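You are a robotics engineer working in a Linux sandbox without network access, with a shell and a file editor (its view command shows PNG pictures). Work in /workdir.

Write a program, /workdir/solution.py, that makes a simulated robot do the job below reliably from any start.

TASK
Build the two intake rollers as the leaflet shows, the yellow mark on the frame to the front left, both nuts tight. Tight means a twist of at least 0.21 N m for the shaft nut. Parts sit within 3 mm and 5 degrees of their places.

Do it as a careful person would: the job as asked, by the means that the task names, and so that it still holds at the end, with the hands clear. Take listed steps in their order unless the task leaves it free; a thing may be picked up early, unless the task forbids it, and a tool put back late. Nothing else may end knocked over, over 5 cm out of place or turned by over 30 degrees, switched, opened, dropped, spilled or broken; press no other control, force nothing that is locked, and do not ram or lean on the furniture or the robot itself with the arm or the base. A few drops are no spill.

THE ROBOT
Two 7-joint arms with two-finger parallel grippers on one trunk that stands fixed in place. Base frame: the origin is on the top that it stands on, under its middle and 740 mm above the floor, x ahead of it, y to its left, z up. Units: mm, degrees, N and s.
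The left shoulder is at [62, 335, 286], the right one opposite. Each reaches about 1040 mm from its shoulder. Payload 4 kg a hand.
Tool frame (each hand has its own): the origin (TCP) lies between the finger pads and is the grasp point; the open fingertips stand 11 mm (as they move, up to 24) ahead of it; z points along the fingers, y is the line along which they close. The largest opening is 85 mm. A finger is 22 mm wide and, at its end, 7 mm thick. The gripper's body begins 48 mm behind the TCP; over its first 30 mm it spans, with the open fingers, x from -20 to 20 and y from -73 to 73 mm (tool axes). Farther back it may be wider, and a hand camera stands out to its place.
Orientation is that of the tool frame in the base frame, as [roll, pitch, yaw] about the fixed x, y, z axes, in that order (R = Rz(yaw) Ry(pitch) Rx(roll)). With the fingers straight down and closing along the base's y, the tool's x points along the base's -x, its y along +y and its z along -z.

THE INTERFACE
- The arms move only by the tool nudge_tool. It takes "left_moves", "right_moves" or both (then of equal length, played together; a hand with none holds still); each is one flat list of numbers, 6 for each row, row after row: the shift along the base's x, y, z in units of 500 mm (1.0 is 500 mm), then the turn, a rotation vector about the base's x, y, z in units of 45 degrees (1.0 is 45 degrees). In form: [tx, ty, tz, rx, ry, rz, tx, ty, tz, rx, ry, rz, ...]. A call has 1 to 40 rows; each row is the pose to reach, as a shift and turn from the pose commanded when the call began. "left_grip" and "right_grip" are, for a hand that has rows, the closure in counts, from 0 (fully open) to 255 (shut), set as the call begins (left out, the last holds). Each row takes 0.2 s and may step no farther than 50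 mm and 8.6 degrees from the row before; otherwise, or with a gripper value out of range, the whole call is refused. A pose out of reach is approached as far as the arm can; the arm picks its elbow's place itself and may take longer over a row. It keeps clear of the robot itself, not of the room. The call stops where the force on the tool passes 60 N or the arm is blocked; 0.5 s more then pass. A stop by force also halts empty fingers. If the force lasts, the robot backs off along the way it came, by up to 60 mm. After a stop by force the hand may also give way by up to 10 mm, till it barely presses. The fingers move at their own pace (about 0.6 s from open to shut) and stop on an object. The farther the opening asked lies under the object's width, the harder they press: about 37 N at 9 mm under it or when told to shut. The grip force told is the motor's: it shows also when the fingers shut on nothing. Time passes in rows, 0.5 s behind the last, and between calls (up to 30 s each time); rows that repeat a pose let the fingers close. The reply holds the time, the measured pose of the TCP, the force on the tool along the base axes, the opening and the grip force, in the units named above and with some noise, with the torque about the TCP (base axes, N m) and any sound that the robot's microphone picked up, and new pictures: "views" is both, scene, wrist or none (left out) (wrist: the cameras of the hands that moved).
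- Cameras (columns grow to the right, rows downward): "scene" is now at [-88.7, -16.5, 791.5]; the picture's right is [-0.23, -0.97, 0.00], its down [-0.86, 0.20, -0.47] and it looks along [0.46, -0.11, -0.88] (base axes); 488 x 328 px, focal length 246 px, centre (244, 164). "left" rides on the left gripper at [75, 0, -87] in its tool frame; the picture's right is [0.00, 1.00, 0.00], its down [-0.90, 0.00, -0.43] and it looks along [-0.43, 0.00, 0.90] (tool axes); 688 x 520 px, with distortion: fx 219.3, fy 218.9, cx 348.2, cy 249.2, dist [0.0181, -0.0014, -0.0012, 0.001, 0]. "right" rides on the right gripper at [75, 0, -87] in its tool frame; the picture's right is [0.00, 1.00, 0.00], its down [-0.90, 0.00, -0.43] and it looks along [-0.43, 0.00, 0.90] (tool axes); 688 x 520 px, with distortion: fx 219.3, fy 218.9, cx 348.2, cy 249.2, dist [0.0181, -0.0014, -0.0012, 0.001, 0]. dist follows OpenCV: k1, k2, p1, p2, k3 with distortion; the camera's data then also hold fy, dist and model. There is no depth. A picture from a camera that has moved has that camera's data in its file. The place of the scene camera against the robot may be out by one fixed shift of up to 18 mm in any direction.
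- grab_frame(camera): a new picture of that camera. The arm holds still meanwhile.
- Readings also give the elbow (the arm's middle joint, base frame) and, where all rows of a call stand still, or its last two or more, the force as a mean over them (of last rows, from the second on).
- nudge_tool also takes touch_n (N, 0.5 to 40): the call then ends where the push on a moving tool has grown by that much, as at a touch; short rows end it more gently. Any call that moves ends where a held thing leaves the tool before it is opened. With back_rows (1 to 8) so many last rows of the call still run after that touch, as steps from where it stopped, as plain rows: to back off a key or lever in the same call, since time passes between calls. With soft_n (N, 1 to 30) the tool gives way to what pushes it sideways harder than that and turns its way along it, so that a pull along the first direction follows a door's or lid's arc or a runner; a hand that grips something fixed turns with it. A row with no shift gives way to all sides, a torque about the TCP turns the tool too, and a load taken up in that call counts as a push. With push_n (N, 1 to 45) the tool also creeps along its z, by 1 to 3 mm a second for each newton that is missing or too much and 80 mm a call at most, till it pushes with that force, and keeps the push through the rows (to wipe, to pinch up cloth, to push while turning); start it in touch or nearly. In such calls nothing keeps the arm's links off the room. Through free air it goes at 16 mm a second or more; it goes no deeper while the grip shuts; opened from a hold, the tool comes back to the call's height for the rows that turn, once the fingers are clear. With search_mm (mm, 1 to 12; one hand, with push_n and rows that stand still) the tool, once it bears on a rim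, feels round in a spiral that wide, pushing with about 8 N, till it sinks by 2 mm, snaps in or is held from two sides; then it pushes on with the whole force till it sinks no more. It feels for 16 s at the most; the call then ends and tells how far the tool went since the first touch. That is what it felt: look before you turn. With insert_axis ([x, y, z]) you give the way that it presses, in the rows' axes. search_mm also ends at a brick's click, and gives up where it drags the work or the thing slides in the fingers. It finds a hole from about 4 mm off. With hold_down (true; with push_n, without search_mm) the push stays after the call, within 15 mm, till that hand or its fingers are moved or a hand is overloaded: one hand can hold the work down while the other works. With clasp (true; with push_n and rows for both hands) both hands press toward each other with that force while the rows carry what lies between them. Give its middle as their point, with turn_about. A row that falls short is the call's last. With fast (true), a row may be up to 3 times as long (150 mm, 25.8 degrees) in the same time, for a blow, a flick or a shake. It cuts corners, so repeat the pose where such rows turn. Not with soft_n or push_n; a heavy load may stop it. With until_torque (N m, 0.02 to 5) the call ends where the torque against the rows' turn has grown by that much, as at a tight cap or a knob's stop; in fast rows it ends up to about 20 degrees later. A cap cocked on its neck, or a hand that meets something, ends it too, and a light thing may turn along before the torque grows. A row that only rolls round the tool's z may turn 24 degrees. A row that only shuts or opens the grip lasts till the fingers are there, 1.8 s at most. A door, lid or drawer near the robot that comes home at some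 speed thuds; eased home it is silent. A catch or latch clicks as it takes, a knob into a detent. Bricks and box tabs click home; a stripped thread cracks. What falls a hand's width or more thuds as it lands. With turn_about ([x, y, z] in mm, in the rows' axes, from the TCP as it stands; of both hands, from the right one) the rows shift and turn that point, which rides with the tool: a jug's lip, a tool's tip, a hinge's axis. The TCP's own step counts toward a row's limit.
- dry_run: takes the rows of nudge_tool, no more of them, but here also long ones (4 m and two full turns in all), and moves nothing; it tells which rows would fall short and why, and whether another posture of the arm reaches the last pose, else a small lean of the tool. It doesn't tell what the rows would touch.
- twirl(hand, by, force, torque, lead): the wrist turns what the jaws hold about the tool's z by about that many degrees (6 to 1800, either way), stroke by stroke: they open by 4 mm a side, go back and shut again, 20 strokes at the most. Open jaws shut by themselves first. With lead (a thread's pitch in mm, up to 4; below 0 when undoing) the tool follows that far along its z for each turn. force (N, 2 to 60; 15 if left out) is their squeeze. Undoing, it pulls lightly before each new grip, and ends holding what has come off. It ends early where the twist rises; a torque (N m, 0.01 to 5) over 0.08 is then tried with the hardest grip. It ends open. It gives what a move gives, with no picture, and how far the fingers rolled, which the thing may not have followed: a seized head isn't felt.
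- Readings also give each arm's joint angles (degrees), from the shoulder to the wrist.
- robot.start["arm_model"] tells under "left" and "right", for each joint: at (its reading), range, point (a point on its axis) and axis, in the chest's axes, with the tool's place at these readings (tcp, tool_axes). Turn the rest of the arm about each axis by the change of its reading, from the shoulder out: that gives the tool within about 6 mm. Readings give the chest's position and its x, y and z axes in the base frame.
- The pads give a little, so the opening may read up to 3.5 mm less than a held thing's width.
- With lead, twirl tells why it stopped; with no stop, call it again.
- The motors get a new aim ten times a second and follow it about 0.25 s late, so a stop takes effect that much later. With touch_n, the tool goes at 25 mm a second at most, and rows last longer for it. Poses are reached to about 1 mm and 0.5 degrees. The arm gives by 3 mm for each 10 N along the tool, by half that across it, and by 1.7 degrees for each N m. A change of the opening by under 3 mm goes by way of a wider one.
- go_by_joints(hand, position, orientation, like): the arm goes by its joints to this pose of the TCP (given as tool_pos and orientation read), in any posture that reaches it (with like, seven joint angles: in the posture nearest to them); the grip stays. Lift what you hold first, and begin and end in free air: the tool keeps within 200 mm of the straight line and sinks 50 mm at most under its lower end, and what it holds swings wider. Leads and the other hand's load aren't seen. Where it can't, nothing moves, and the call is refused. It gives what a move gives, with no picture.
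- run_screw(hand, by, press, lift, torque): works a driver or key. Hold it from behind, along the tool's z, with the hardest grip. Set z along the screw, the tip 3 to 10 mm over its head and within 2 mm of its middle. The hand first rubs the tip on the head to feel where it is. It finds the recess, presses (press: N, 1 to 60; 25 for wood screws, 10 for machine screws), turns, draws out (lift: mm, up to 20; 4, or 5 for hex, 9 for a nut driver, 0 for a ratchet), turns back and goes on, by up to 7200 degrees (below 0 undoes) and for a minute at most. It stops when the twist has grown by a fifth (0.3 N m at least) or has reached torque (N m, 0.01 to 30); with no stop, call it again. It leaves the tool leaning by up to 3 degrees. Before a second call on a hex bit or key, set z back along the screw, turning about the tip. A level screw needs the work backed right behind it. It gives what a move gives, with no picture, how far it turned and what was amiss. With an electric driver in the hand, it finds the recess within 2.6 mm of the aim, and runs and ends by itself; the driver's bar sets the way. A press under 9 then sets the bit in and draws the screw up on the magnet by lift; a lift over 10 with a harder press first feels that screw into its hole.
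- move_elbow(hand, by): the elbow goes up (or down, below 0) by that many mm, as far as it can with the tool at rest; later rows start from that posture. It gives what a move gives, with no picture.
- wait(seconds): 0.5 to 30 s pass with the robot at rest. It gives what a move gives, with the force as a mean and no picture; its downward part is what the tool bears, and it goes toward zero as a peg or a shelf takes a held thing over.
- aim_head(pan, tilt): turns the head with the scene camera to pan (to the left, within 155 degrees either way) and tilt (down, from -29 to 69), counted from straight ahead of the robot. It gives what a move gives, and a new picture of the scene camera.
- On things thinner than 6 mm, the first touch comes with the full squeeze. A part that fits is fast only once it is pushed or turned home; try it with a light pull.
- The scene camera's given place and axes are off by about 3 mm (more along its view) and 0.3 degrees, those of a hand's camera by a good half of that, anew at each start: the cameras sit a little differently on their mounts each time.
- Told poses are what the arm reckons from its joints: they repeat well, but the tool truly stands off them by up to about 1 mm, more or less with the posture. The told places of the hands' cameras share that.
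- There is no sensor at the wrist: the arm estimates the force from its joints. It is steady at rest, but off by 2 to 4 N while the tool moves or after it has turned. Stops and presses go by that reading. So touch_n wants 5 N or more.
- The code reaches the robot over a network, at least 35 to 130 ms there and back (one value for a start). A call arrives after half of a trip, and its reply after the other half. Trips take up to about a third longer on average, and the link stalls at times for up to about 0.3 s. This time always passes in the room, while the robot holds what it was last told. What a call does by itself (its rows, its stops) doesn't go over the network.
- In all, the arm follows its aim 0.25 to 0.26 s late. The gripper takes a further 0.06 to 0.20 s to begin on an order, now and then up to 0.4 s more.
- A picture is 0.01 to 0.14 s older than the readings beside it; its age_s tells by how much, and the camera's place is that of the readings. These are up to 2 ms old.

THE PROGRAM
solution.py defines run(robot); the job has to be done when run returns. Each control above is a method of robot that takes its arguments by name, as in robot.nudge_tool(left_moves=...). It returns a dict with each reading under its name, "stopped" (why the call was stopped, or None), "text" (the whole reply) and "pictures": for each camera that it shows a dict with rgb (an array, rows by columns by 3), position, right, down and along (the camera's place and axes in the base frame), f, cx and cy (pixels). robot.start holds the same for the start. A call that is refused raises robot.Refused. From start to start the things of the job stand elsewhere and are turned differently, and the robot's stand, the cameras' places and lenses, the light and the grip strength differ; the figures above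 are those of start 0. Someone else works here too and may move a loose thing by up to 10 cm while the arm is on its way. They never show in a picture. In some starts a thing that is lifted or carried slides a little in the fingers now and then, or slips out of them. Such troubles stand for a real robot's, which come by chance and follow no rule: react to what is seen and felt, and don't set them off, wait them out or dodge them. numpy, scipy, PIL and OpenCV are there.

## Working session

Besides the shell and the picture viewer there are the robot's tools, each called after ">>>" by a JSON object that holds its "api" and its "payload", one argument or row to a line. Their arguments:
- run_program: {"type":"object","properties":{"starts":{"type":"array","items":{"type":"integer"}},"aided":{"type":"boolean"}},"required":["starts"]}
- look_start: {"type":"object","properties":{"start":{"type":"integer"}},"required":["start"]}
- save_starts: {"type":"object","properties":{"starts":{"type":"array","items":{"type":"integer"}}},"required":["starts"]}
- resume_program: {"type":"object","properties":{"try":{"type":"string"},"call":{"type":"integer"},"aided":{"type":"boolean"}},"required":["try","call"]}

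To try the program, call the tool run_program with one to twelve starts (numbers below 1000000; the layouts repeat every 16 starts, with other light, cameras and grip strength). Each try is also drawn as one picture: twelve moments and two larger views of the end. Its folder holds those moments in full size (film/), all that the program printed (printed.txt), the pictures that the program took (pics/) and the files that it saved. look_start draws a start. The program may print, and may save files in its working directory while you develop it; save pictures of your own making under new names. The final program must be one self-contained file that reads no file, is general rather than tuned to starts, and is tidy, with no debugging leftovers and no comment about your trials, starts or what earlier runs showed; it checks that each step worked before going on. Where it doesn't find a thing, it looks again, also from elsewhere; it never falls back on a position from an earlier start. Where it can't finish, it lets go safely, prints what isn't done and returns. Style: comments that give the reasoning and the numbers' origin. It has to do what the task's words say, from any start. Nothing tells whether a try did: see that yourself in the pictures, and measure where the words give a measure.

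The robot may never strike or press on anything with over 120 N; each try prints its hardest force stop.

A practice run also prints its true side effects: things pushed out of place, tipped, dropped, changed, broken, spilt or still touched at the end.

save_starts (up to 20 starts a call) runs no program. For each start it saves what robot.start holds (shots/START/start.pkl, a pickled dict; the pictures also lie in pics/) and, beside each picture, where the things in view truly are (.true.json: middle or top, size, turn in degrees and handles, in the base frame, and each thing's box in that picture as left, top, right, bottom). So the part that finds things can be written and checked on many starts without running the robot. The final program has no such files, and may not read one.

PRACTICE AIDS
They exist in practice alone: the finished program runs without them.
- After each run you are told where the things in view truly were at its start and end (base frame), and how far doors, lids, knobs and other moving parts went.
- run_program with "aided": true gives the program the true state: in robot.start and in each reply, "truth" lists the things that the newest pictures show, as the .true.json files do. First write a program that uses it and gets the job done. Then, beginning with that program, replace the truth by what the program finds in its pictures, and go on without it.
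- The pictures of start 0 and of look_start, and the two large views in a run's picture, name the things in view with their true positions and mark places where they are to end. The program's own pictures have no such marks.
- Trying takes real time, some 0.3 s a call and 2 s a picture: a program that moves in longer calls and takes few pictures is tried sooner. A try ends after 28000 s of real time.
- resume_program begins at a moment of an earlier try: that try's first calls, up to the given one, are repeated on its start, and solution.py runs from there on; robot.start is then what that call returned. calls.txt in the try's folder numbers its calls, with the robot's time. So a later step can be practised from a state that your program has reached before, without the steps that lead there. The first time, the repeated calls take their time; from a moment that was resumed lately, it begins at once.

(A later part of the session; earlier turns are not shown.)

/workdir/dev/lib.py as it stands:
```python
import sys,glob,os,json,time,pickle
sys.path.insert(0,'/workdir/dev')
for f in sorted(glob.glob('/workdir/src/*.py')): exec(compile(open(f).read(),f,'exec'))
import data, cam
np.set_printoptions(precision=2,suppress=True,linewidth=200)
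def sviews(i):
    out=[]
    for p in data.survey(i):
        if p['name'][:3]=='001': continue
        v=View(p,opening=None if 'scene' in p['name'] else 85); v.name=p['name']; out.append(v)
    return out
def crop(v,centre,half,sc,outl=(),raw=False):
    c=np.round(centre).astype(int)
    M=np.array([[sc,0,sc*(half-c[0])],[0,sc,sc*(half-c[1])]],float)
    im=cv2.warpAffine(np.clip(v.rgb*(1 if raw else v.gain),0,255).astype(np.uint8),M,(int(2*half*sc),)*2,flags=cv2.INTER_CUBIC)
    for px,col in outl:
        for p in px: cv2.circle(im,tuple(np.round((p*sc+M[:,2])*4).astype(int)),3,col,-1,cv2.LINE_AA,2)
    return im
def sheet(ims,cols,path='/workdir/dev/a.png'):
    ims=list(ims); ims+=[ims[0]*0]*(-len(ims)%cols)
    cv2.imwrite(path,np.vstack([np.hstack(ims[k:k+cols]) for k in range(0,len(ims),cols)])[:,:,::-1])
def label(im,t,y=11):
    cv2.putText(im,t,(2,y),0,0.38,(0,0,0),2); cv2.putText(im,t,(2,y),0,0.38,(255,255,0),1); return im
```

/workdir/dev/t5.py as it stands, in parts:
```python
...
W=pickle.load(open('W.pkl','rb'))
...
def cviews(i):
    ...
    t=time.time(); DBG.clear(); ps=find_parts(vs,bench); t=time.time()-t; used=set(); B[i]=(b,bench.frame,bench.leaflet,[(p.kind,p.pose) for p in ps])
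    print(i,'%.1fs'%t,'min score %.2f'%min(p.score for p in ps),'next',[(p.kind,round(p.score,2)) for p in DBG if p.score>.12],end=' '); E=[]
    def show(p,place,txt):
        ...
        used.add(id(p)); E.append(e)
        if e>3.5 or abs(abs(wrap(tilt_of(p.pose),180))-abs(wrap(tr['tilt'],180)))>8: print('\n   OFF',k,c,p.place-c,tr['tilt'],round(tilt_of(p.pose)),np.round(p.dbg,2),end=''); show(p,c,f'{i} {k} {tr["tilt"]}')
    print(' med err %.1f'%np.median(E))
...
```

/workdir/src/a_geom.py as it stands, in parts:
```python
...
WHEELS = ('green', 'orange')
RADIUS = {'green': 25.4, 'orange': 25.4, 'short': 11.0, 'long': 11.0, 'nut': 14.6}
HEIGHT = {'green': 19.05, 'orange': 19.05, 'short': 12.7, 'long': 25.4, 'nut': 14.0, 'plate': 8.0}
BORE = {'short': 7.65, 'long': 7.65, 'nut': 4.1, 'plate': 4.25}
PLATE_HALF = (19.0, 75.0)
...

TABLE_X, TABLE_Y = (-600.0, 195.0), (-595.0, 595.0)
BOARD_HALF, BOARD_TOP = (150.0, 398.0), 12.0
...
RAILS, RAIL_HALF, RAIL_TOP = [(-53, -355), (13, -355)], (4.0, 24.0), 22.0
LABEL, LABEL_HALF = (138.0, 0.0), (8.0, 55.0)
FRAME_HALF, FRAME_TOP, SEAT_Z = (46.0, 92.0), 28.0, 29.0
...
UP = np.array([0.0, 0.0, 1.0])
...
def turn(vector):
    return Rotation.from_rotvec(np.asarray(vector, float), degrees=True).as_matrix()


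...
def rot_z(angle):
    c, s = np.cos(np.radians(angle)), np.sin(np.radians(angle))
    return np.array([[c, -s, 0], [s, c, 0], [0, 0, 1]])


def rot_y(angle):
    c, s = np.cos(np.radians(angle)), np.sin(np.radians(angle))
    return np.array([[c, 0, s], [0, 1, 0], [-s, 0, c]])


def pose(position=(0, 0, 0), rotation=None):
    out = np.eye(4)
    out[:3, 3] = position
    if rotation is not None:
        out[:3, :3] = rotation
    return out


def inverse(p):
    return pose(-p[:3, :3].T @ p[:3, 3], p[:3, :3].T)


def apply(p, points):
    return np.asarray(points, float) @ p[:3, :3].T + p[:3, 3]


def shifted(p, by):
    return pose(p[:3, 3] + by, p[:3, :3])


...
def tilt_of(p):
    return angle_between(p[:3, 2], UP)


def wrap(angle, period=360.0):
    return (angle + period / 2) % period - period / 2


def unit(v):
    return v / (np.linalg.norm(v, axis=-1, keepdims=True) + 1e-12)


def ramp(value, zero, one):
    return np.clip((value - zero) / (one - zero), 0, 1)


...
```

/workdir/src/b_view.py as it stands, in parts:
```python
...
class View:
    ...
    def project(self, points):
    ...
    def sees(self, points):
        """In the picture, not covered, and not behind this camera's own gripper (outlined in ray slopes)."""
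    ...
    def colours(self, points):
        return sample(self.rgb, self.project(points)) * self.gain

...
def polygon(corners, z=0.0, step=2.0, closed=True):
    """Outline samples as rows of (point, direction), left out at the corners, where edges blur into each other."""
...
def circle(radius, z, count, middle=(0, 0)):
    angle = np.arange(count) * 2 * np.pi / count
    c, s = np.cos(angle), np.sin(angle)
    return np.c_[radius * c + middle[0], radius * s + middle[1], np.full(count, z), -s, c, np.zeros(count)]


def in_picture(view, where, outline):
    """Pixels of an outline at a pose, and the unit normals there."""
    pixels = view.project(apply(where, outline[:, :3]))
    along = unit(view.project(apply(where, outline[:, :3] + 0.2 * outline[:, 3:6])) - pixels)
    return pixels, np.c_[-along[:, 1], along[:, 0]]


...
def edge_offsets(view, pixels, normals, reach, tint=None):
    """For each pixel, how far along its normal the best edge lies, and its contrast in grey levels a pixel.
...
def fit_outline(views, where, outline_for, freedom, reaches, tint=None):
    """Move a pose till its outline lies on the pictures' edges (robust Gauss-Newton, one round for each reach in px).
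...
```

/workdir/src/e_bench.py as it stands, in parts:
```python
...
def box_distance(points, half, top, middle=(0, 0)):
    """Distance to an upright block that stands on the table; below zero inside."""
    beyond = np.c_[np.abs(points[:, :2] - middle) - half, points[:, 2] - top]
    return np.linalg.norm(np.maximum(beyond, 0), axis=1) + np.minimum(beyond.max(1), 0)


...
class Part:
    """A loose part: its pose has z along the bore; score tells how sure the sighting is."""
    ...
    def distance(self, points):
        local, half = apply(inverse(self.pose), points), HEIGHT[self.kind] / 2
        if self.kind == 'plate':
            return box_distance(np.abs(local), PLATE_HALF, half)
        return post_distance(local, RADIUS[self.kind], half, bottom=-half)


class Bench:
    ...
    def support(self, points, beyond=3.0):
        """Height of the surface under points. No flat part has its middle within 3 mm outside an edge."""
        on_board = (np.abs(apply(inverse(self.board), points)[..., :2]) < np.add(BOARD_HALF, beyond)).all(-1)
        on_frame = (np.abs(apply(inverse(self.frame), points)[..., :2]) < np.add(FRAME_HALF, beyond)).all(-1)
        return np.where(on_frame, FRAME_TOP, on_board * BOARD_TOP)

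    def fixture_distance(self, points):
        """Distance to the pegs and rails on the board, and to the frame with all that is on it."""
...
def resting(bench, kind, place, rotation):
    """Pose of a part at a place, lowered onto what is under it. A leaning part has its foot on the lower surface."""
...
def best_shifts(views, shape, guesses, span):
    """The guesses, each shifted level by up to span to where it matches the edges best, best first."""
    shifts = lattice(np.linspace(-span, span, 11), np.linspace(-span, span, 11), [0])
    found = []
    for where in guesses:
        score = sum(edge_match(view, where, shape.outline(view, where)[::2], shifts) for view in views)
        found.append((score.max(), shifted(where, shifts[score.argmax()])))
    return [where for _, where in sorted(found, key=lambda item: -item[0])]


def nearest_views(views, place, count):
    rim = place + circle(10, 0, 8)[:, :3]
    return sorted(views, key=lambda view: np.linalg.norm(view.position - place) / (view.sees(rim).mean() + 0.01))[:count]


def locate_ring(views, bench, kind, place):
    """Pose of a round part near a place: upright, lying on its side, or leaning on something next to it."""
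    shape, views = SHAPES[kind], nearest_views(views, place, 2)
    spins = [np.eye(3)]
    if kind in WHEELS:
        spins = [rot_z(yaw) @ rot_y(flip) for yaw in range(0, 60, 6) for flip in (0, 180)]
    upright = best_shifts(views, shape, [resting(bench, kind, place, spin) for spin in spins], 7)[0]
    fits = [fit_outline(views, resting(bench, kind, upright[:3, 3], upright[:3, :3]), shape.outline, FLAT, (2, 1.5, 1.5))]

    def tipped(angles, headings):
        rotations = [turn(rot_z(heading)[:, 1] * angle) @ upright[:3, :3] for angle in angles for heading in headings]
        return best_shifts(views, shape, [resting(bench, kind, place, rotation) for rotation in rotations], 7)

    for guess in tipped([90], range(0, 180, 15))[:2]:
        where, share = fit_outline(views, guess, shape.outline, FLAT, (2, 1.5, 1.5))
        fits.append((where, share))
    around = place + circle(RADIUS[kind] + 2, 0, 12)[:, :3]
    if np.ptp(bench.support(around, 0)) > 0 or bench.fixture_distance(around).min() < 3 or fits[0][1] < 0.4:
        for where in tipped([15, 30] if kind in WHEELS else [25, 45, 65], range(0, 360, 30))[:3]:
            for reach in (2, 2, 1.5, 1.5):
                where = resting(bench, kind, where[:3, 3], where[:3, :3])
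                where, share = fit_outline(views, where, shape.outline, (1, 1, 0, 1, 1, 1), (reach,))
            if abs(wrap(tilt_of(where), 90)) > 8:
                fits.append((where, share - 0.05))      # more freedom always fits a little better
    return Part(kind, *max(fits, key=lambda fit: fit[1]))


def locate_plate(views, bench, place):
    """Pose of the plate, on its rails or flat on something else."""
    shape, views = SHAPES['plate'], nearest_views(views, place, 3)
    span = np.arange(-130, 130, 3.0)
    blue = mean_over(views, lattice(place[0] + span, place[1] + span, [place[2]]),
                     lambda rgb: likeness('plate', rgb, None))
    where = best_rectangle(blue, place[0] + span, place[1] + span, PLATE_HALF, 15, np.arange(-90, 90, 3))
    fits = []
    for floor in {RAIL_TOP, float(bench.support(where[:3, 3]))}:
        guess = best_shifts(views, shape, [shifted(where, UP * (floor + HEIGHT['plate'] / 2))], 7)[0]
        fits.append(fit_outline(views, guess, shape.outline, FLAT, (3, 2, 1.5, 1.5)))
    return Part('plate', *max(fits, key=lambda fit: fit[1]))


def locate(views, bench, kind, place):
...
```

View /workdir/dev/a.png

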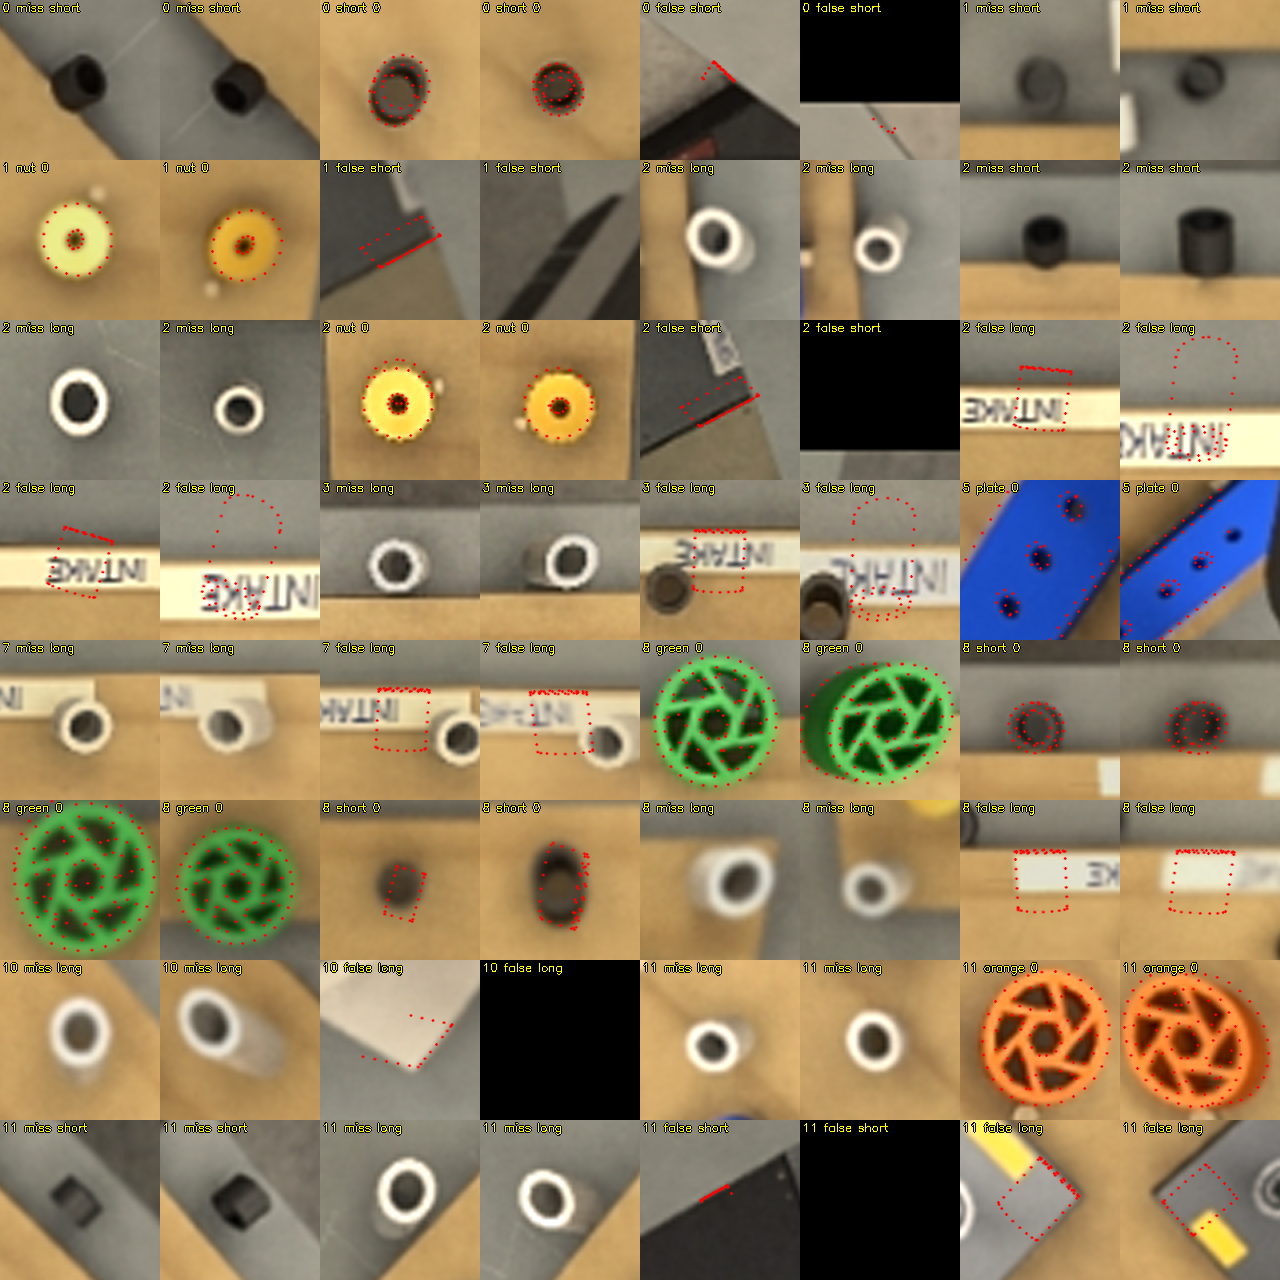

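```bash
cd /workdir; python3 - <<'E'
s=open('src/e_bench.py').read()
a=s.index('def nearest_views'); b=s.index('def locate_plate')
s=s[:a]+'''def nearest_views(views, place, count):
    """The nearest views that show a place whole, unless they are much farther off than the first."""
    rim = place + circle(14, 0, 8)[:, :3]
    costs = [np.linalg.norm(view.position - place) / (view.sees(rim).mean() + 0.01) ** 2 for view in views]
    return [views[i] for i in np.argsort(costs)[:count] if costs[i] < 1.6 * min(costs)]


class Patch:
    """A round cut-out of a picture about a place, to tell which pose of a ring explains it best."""

    def __init__(self, view, bench, kind, place):
        self.kind, self.eye = kind, view.position
        size = np.hypot(RADIUS[kind], HEIGHT[kind] / 2) + 6
        across = unit(np.cross(place - self.eye, view.axes[1]))
        a, b = np.meshgrid(*[np.linspace(-size, size, 56)] * 2)
        points = place + a[..., None] * across + b[..., None] * unit(np.cross(place - self.eye, across))
        self.rays = unit(points - self.eye)
        self.used = (np.hypot(a, b) < size) & view.sees(points)
        self.shown = self.used[np.hypot(a, b) < size - 5].mean()
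        self.colours = np.sqrt(view.colours(points)[self.used])
        self.blur = 0.9 * np.linalg.norm(place - self.eye) / view.focal[0] / (2 * size / 55)     # 0.9 px, in cells
        self.floor = self.level(float(bench.support(place)))
        self.grounds = [np.ones(a.shape)]
        for base, half, top, middle in ((bench.board, BOARD_HALF, BOARD_TOP, 0), (bench.board, LABEL_HALF, BOARD_TOP, LABEL),
                                        (bench.frame, FRAME_HALF, FRAME_TOP, 0)):
            self.grounds.append((np.abs(apply(inverse(base), self.level(top))[..., :2] - middle) < half).all(-1))
        self.variance = self.unexplained(self.grounds)

    def level(self, z):
        return self.eye + self.rays * ((z - self.eye[2]) / np.minimum(self.rays[..., 2:], -0.1))

    def unexplained(self, layers):
        """What is left of the patch when each layer is given the colour that suits it best."""
        basis = cv2.GaussianBlur(np.dstack(layers).astype(np.float32), (0, 0), self.blur)[self.used].astype(float)
        tones = np.linalg.solve(basis.T @ basis + 0.1 * np.eye(len(layers)), basis.T @ self.colours)
        return ((basis @ tones - self.colours) ** 2).sum() + 0.03 * self.colours.size + 1e-6

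    def explained(self, where):
        """Share of the patch's variance that goes when a ring (face, wall, bore and shade) is drawn at a pose."""
        eye, rays = apply(inverse(where), self.eye), self.rays @ where[:3, :3]
        radius, bore, half = RADIUS[self.kind], BORE[self.kind], HEIGHT[self.kind] / 2
        steep = np.where(np.abs(rays[..., 2]) < 1e-6, 1e-6, rays[..., 2])
        enter, leave = np.sort([(side - eye[2]) / steep for side in (-half, half)], 0)
        first, last = (np.linalg.norm(eye[:2] + t[..., None] * rays[..., :2], axis=-1) for t in (enter, leave))
        a, b = (rays[..., :2] ** 2).sum(-1) + 1e-9, rays[..., :2] @ eye[:2]
        root = b * b - a * (eye[:2] @ eye[:2] - radius ** 2)
        meet = (-b - np.sqrt(np.maximum(root, 0))) / a
        wall = (root > 0) & (meet > enter) & (meet < leave)
        upward = (eye[:2] + meet[..., None] * rays[..., :2]) @ where[2, :2] / radius
        hole = first < bore
        through = hole & (last < bore)
        outside = ~wall & (first >= radius)
        shade = np.exp(-(np.linalg.norm(self.floor[..., :2] - where[:2, 3], axis=-1) / (1.4 * radius)) ** 2)
        layers = [(first < radius) & ~hole, wall, wall * upward, hole & ~through, through, outside * shade]
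        return self.shown * (1 - self.unexplained(layers + [outside * ground for ground in self.grounds]) / self.variance)


def leans_on_something(bench, kind, where):
    """Whether the raised side of a tilted ring's lower face meets the board's edge or a fixture."""
    down = -np.sign(where[2, 2]) * HEIGHT[kind] / 2
    face = apply(where, np.vstack([circle(RADIUS[kind] * r, down, 24)[:, :3] for r in (0.2, 0.4, 0.6, 0.8, 1)]))
    raised = face[face[:, 2] > face[:, 2].min() + 5]
    board = box_distance(apply(inverse(bench.board), raised), BOARD_HALF, BOARD_TOP)
    return len(raised) > 0 and abs(min(board.min(), bench.fixture_distance(raised).min())) < 3


def locate_ring(views, bench, kind, place):
    """Pose of a round part near a place: upright, lying on its side, or leaning on something next to it."""
    shape, views = SHAPES[kind], nearest_views(views, place, 2)
    spins = [np.eye(3)]
    if kind in WHEELS:
        spins = [rot_z(yaw) @ rot_y(flip) for yaw in range(0, 60, 6) for flip in (0, 180)]
    upright = best_shifts(views, shape, [resting(bench, kind, place, spin) for spin in spins], 9)[0]

    def tipped(angles, headings):
        rotations = [turn(rot_z(heading)[:, 1] * angle) @ upright[:3, :3] for angle in angles for heading in headings]
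        return best_shifts(views, shape, [resting(bench, kind, place, rotation) for rotation in rotations], 6)

    def settled(where, freedom):
        for reach in (2, 2, 1.5, 1.5):
            where, share = fit_outline(views, resting(bench, kind, where[:3, 3], where[:3, :3]), shape.outline, freedom, (reach,))
        return where, share

    fits = [settled(where, FLAT) for where in [upright] + tipped([90], range(0, 180, 15))[:3]]
    for where in tipped([15, 30] if kind in WHEELS else [25, 45, 65], range(0, 360, 30))[:4]:
        where, share = settled(where, (1, 1, 0, 1, 1, 1))
        if abs(wrap(tilt_of(where), 90)) > 8:
            fits.append((where, share))
    # A wheel has edges enough to be judged by them; a plain ring has not.
    patches = [] if kind in WHEELS else [Patch(view, bench, kind, place) for view in views]
    parts = []
    for where, share in fits:
        score = np.mean([patch.explained(where) for patch in patches]) if patches else share
        if abs(wrap(tilt_of(where), 90)) > 8:       # more freedom always fits a little better
            score -= 0.01 if leans_on_something(bench, kind, where) else 0.15
        parts.append(Part(kind, where, score))
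    return max(parts, key=lambda part: part.score)


'''+s[b:]
s=s.replace("np.linspace(-span, span, 11), np.linspace(-span, span, 11)","np.arange(-span, span + 0.1, 1.2), np.arange(-span, span + 0.1, 1.2)")
s=s.replace('''    fits = []
    for floor in {RAIL_TOP, float(bench.support(where[:3, 3]))}:
        guess = best_shifts(views, shape, [shifted(where, UP * (floor + HEIGHT['plate'] / 2))], 7)[0]
        fits.append(fit_outline(views, guess, shape.outline, FLAT, (3, 2, 1.5, 1.5)))
    return Part('plate', *max(fits, key=lambda fit: fit[1]))
''','''    fits = []
    for floor in (RAIL_TOP, float(bench.support(where[:3, 3]))):
        guess = best_shifts(views, shape, [shifted(where, UP * (floor + HEIGHT['plate'] / 2))], 14)[0]
        fits.append(Part('plate', *fit_outline(views, guess, shape.outline, FLAT, (3, 2, 1.5, 1.5))))
    rails = apply(bench.board, np.c_[RAILS, [RAIL_TOP] * 2])
    return fits[0] if fits[0].distance(rails).max() < 5 else max(fits, key=lambda part: part.score)
''')
open('src/e_bench.py','w').write(s)
s=open('src/a_geom.py').read()
s=s.replace("'nut': 4.1,","'nut': 3.5,").replace("(-600.0, 195.0), (-595.0, 595.0)","(-590.0, 195.0), (-585.0, 585.0)")
open('src/a_geom.py','w').write(s)
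E
cd dev; sed -i 's/round(p.score,2)) for p in DBG/float(round(p.score,2))) for p in DBG/; s/e>3.5 or/e>5 or/' t5.py; python3 t5.py "range(16)"
```

```text
0 6.5s min score 0.67 next [('nut', 0.26), ('short', 0.38), ('long', 0.72)]  med err 3.1
1 7.4s min score 0.67 next [('short', 0.49), ('long', 0.53)] 
   OFF short [349. 257.   6.] [ 4.16 -0.93  4.83] 0 90 [0.69 0.75] med err 1.7
2 7.8s min score 0.43 next [('nut', 0.46), ('short', 0.53), ('long', 0.41)] 
   MISS long [ 466. -324.   13.] 0
   OFF short [ 560. -322.   11.] [-1.15  1.13 -1.35] 90 19 [0.76 0.74]
   OFF short [450. 213.  18.] [ 0.12 -2.54  4.96] 0 90 [0.82 0.83]
   MISS long [323. 438.  13.] 0 med err 1.8
   FALSE long [687.34 257.09  11.  ] [0.44 0.44]
   FALSE long [686.86 -77.77  10.96] [0.42 0.43]
3 6.3s min score 0.34 next [('short', 0.53), ('long', 0.33)] 
   MISS long [679. -60.  13.] 0
   OFF nut [425. 440.  19.] [-0.62  0.55  4.2 ] 0 16 [0.38 0.89] med err 1.5
   FALSE long [684.49 240.78  10.96] [0.34 0.34]
4 6.6s min score 0.54 next [('nut', 0.38), ('short', 0.21), ('long', 0.62)] 
   MISS long [ 141. -294.   13.] 0 med err 2.0
   FALSE long [313.99 396.31  11.  ] [0.6  0.68]
5 6.1s min score 0.56 next [('short', 0.43), ('long', 0.67)]  med err 2.1
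6 6.1s min score 0.51 next [('short', 0.64), ('long', 0.34)] 
   MISS long [607. -67.  24.] 0 med err 1.2
   FALSE long [361.74 369.33  12.7 ] [0.65 0.51]
7 6.2s min score 0.42 next [('short', 0.62), ('long', 0.3)] 
   MISS long [644.  43.  24.] 0 med err 1.4
   FALSE long [688.32 287.03  11.  ] [0.45 0.42]
8 6.5s min score 0.58 next [('short', 0.72), ('long', 0.35)]  med err 2.7
9 6.2s min score 0.65 next [('short', 0.53), ('long', 0.69)] 
   OFF long [ 418. -195.   24.] [-3.38 -3.84  4.08] 0 24 [0.35 0.76] med err 1.2
10 6.5s min score 0.63 next [('short', 0.5), ('long', 0.72)] 
   OFF short [589. 306.   6.] [ 0.77 -2.63  5.56] 0 37 [0.71 0.85] med err 1.2
11 6.4s min score 0.47 next [('nut', 0.56), ('short', 0.49), ('long', 0.31)] 
   MISS long [ 330. -292.   24.] 0
   OFF orange [724.  66.  21.] [-1.69 -1.57  5.44] 0 11 [0.81 0.68]
   OFF short [733. -16.   6.] [-2.05  1.88  5.  ] 0 90 [0.75 0.63]
   MISS long [735. 333.  13.] 0 med err 1.3
   FALSE long [399.19 403.92  10.83] [0.64 0.62]
   FALSE long [761.12   2.61  12.7 ] [0.44 0.47]
12 6.8s min score 0.47 next [('short', 0.45), ('long', 0.29)] 
   MISS long [ 450. -264.   24.] 0
   MISS long [460. 147.  24.] 0 med err 0.8
   FALSE long [343.14 382.87  10.83] [0.62 0.66]
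   FALSE long [ 566.57 -198.55   10.96] [0.38 0.47]
13 7.1s min score 0.40 next [('nut', 0.35), ('short', 0.56), ('long', 0.36)] 
   MISS long [ 531. -122.   24.] 0
   OFF short [355. 433.  12.] [-0.11 -0.21  0.68] 41 57 [0.8  0.91]
   MISS long [590. 290.  24.] 0 med err 1.2
   FALSE short [685.59 121.27   6.35] [0.63 0.87]
   FALSE long [690.17  90.34  11.  ] [0.45 0.59]
   FALSE long [ 687.38 -143.93   12.7 ] [0.45 0.4 ]
14 6.5s min score 0.66 next [('short', 0.5), ('long', 0.43)] 
   MISS long [ 688. -336.   13.] 0 med err 1.4
   FALSE long [ 145.79 -233.5    10.96] [0.72 0.71]
15 6.5s min score 0.42 next [('short', 0.42), ('long', 0.37)] 
   MISS long [ 486. -357.   13.] 0
   MISS long [330. 352.  13.] 0 med err 1.2
   FALSE long [ 693.08 -207.64   12.7 ] [0.47 0.43]
   FALSE long [691.55 306.09  11.  ] [0.5  0.42]
```

View /workdir/dev/a.png

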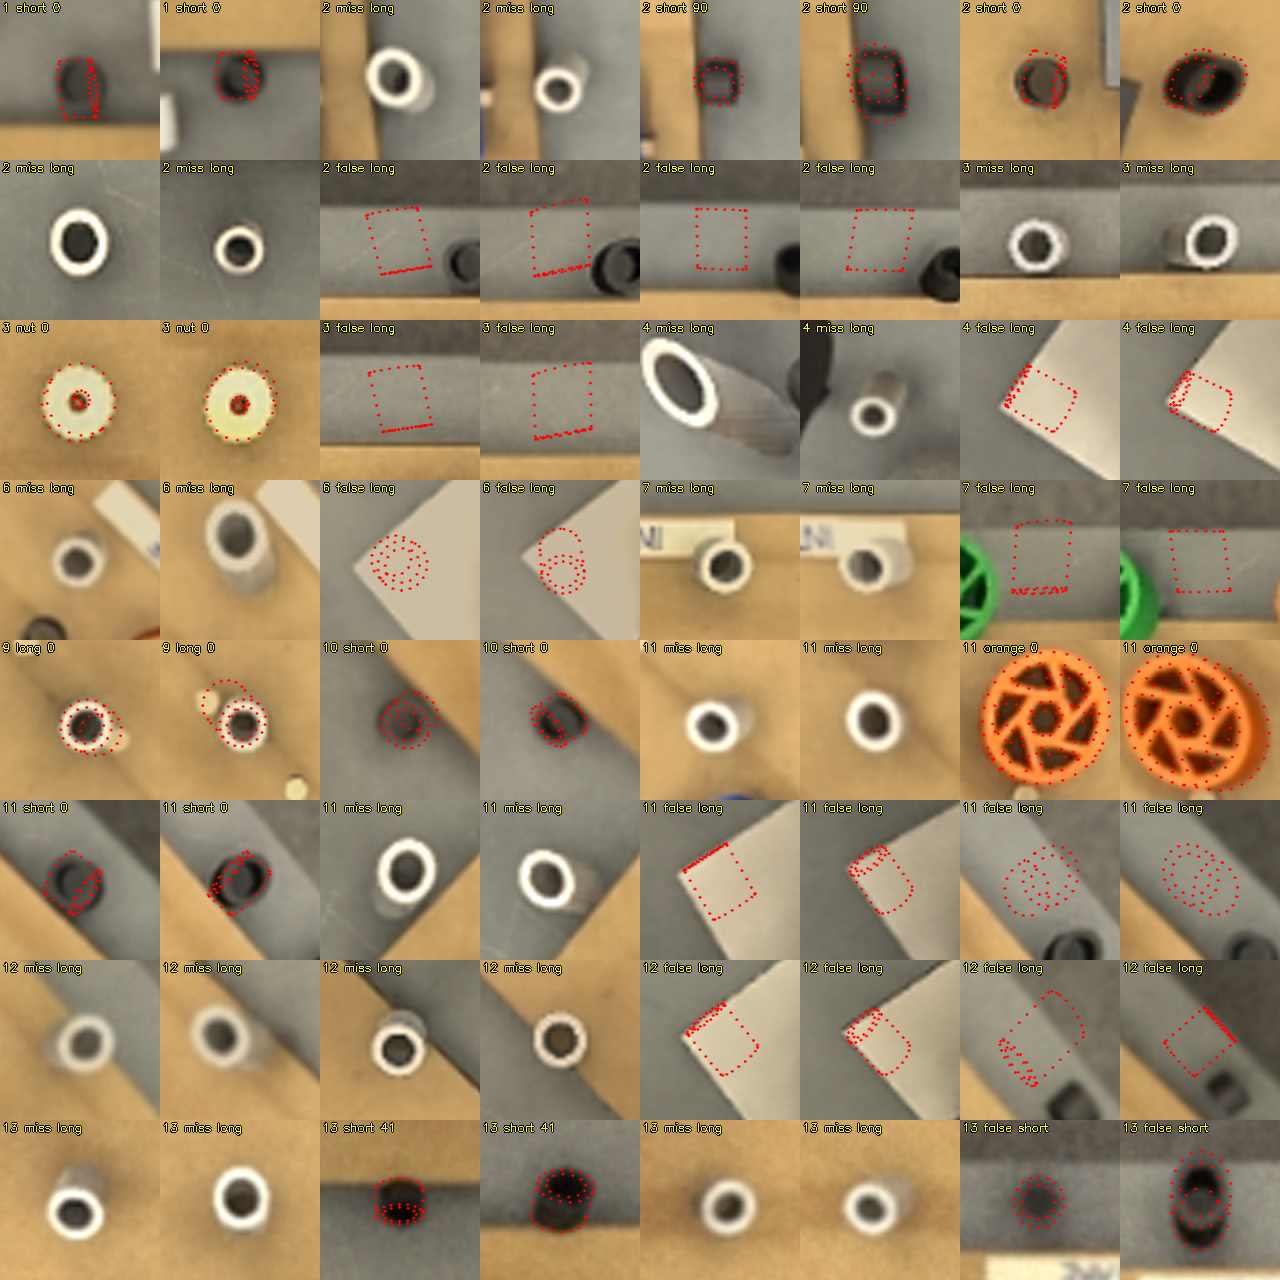

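```bash
cd /workdir/dev; cat > t6.py <<'E'
from t5 import *
from scipy.optimize import least_squares
ims=[];X=[]
for i in range(16):
    vs=cviews(i); l=W[i][2]
    def model(x):
        S=np.array([(SHEET_FOOT,-x[3],x[6]),(SHEET_FOOT,x[3],x[6]),(x[4],x[3],x[5]),(x[4],-x[3],x[5])])
        return np.array([np.r_[S[k]+(S[(k+1)%4]-S[k])*t,unit(S[(k+1)%4]-S[k])] for k in range(4) for t in np.linspace(.03,.97,30)])
    P=lambda x:l@pose((x[0],x[1],0),rot_z(x[2]))
    x=np.array([0,0,0,215,-55,266,2.]); x0=x.copy()
    for reach in (12,10,8,5,3,2):
        T=[]
        for v in vs:
            o=model(x); m=v.sees(apply(P(x),o[:,:3])); px,n=in_picture(v,P(x),o); off,c=edge_offsets(v,px,n,reach,np.full(3,1/3)); T.append((v,px+off[:,None]*n,n,m*ramp(c,3,9)))
        r=least_squares(lambda x:np.concatenate([((v.project(apply(P(x),model(x)[:,:3]))-t)*n).sum(1)*w for v,t,n,w in T]+[.01*(x-x0)]),x,loss='cauchy',f_scale=reach/3,max_nfev=6); x=r.x
    print(i,x,[int(sum(w[30*k:30*k+30].sum() for _,_,_,w in T)) for k in range(4)]); X.append(x)
    if i in (4,11,12,14):
        for v in [v for v in vs if 'left' in v.name or i==14][:3:1]:
            o=model(x); o0=polygon(SHEET,step=10)
            ims.append(crop(v,np.array([344,260]),340,.6,[(v.project(apply(P(x),o[:,:3])),(0,255,0)),(v.project(apply(l,o0[:,:3])),(255,0,0))])[40:-40])
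print(np.median(X,0)); sheet(ims,3)
E
python3 t6.py
```

```text
0 [ -1.35   6.49   0.23 210.02 -55.39 275.6    5.23] [167, 129, 1, 23]
1 [  0.74   2.99  -0.03 210.14 -58.22 268.23   4.64] [227, 91, 0, 66]
2 [  5.04  -5.23  -0.   210.42 -60.97 259.89   8.12] [203, 50, 0, 50]
3 [  1.25  -3.14  -0.15 210.62 -56.19 274.38   5.07] [220, 48, 0, 85]
4 [  0.88   6.43   0.31 209.99 -51.77 266.72   4.08] [205, 129, 11, 41]
5 [  1.4    4.73   0.86 209.81 -52.53 266.4    5.81] [210, 142, 3, 52]
6 [  2.5    3.53   0.13 210.42 -52.63 265.63   1.8 ] [180, 146, 11, 30]
7 [  1.57  -3.67  -0.17 209.9   87.33  23.8    6.62] [209, 196, 100, 177]
8 [  1.11   2.24  -0.08 209.61  31.42 121.72   6.84] [202, 99, 22, 105]
9 [  1.24   4.29   0.55 210.36 -52.85 264.99   5.43] [182, 140, 2, 14]
10 [  0.07   5.15   0.07 209.99 -52.18 265.71   5.39] [222, 135, 5, 49]
11 [  1.73   4.99   0.61 211.28 -55.27 263.41   6.51] [205, 150, 25, 20]
12 [ -0.47   4.47   0.06 210.27 -51.87 265.11   6.35] [166, 146, 2, 18]
13 [  1.88  -2.71  -0.18 210.23 -52.98 267.9    6.45] [207, 29, 0, 69]
14 [   3.05   -5.29    0.02  210.25 -101.25  346.78    6.21] [202, 47, 0, 82]
15 [  1.48  -4.06   0.07 210.36 -53.92 267.51   4.53] [213, 42, 0, 70]
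[  1.33   3.26   0.06 210.24 -52.92 266.05   5.62]
```

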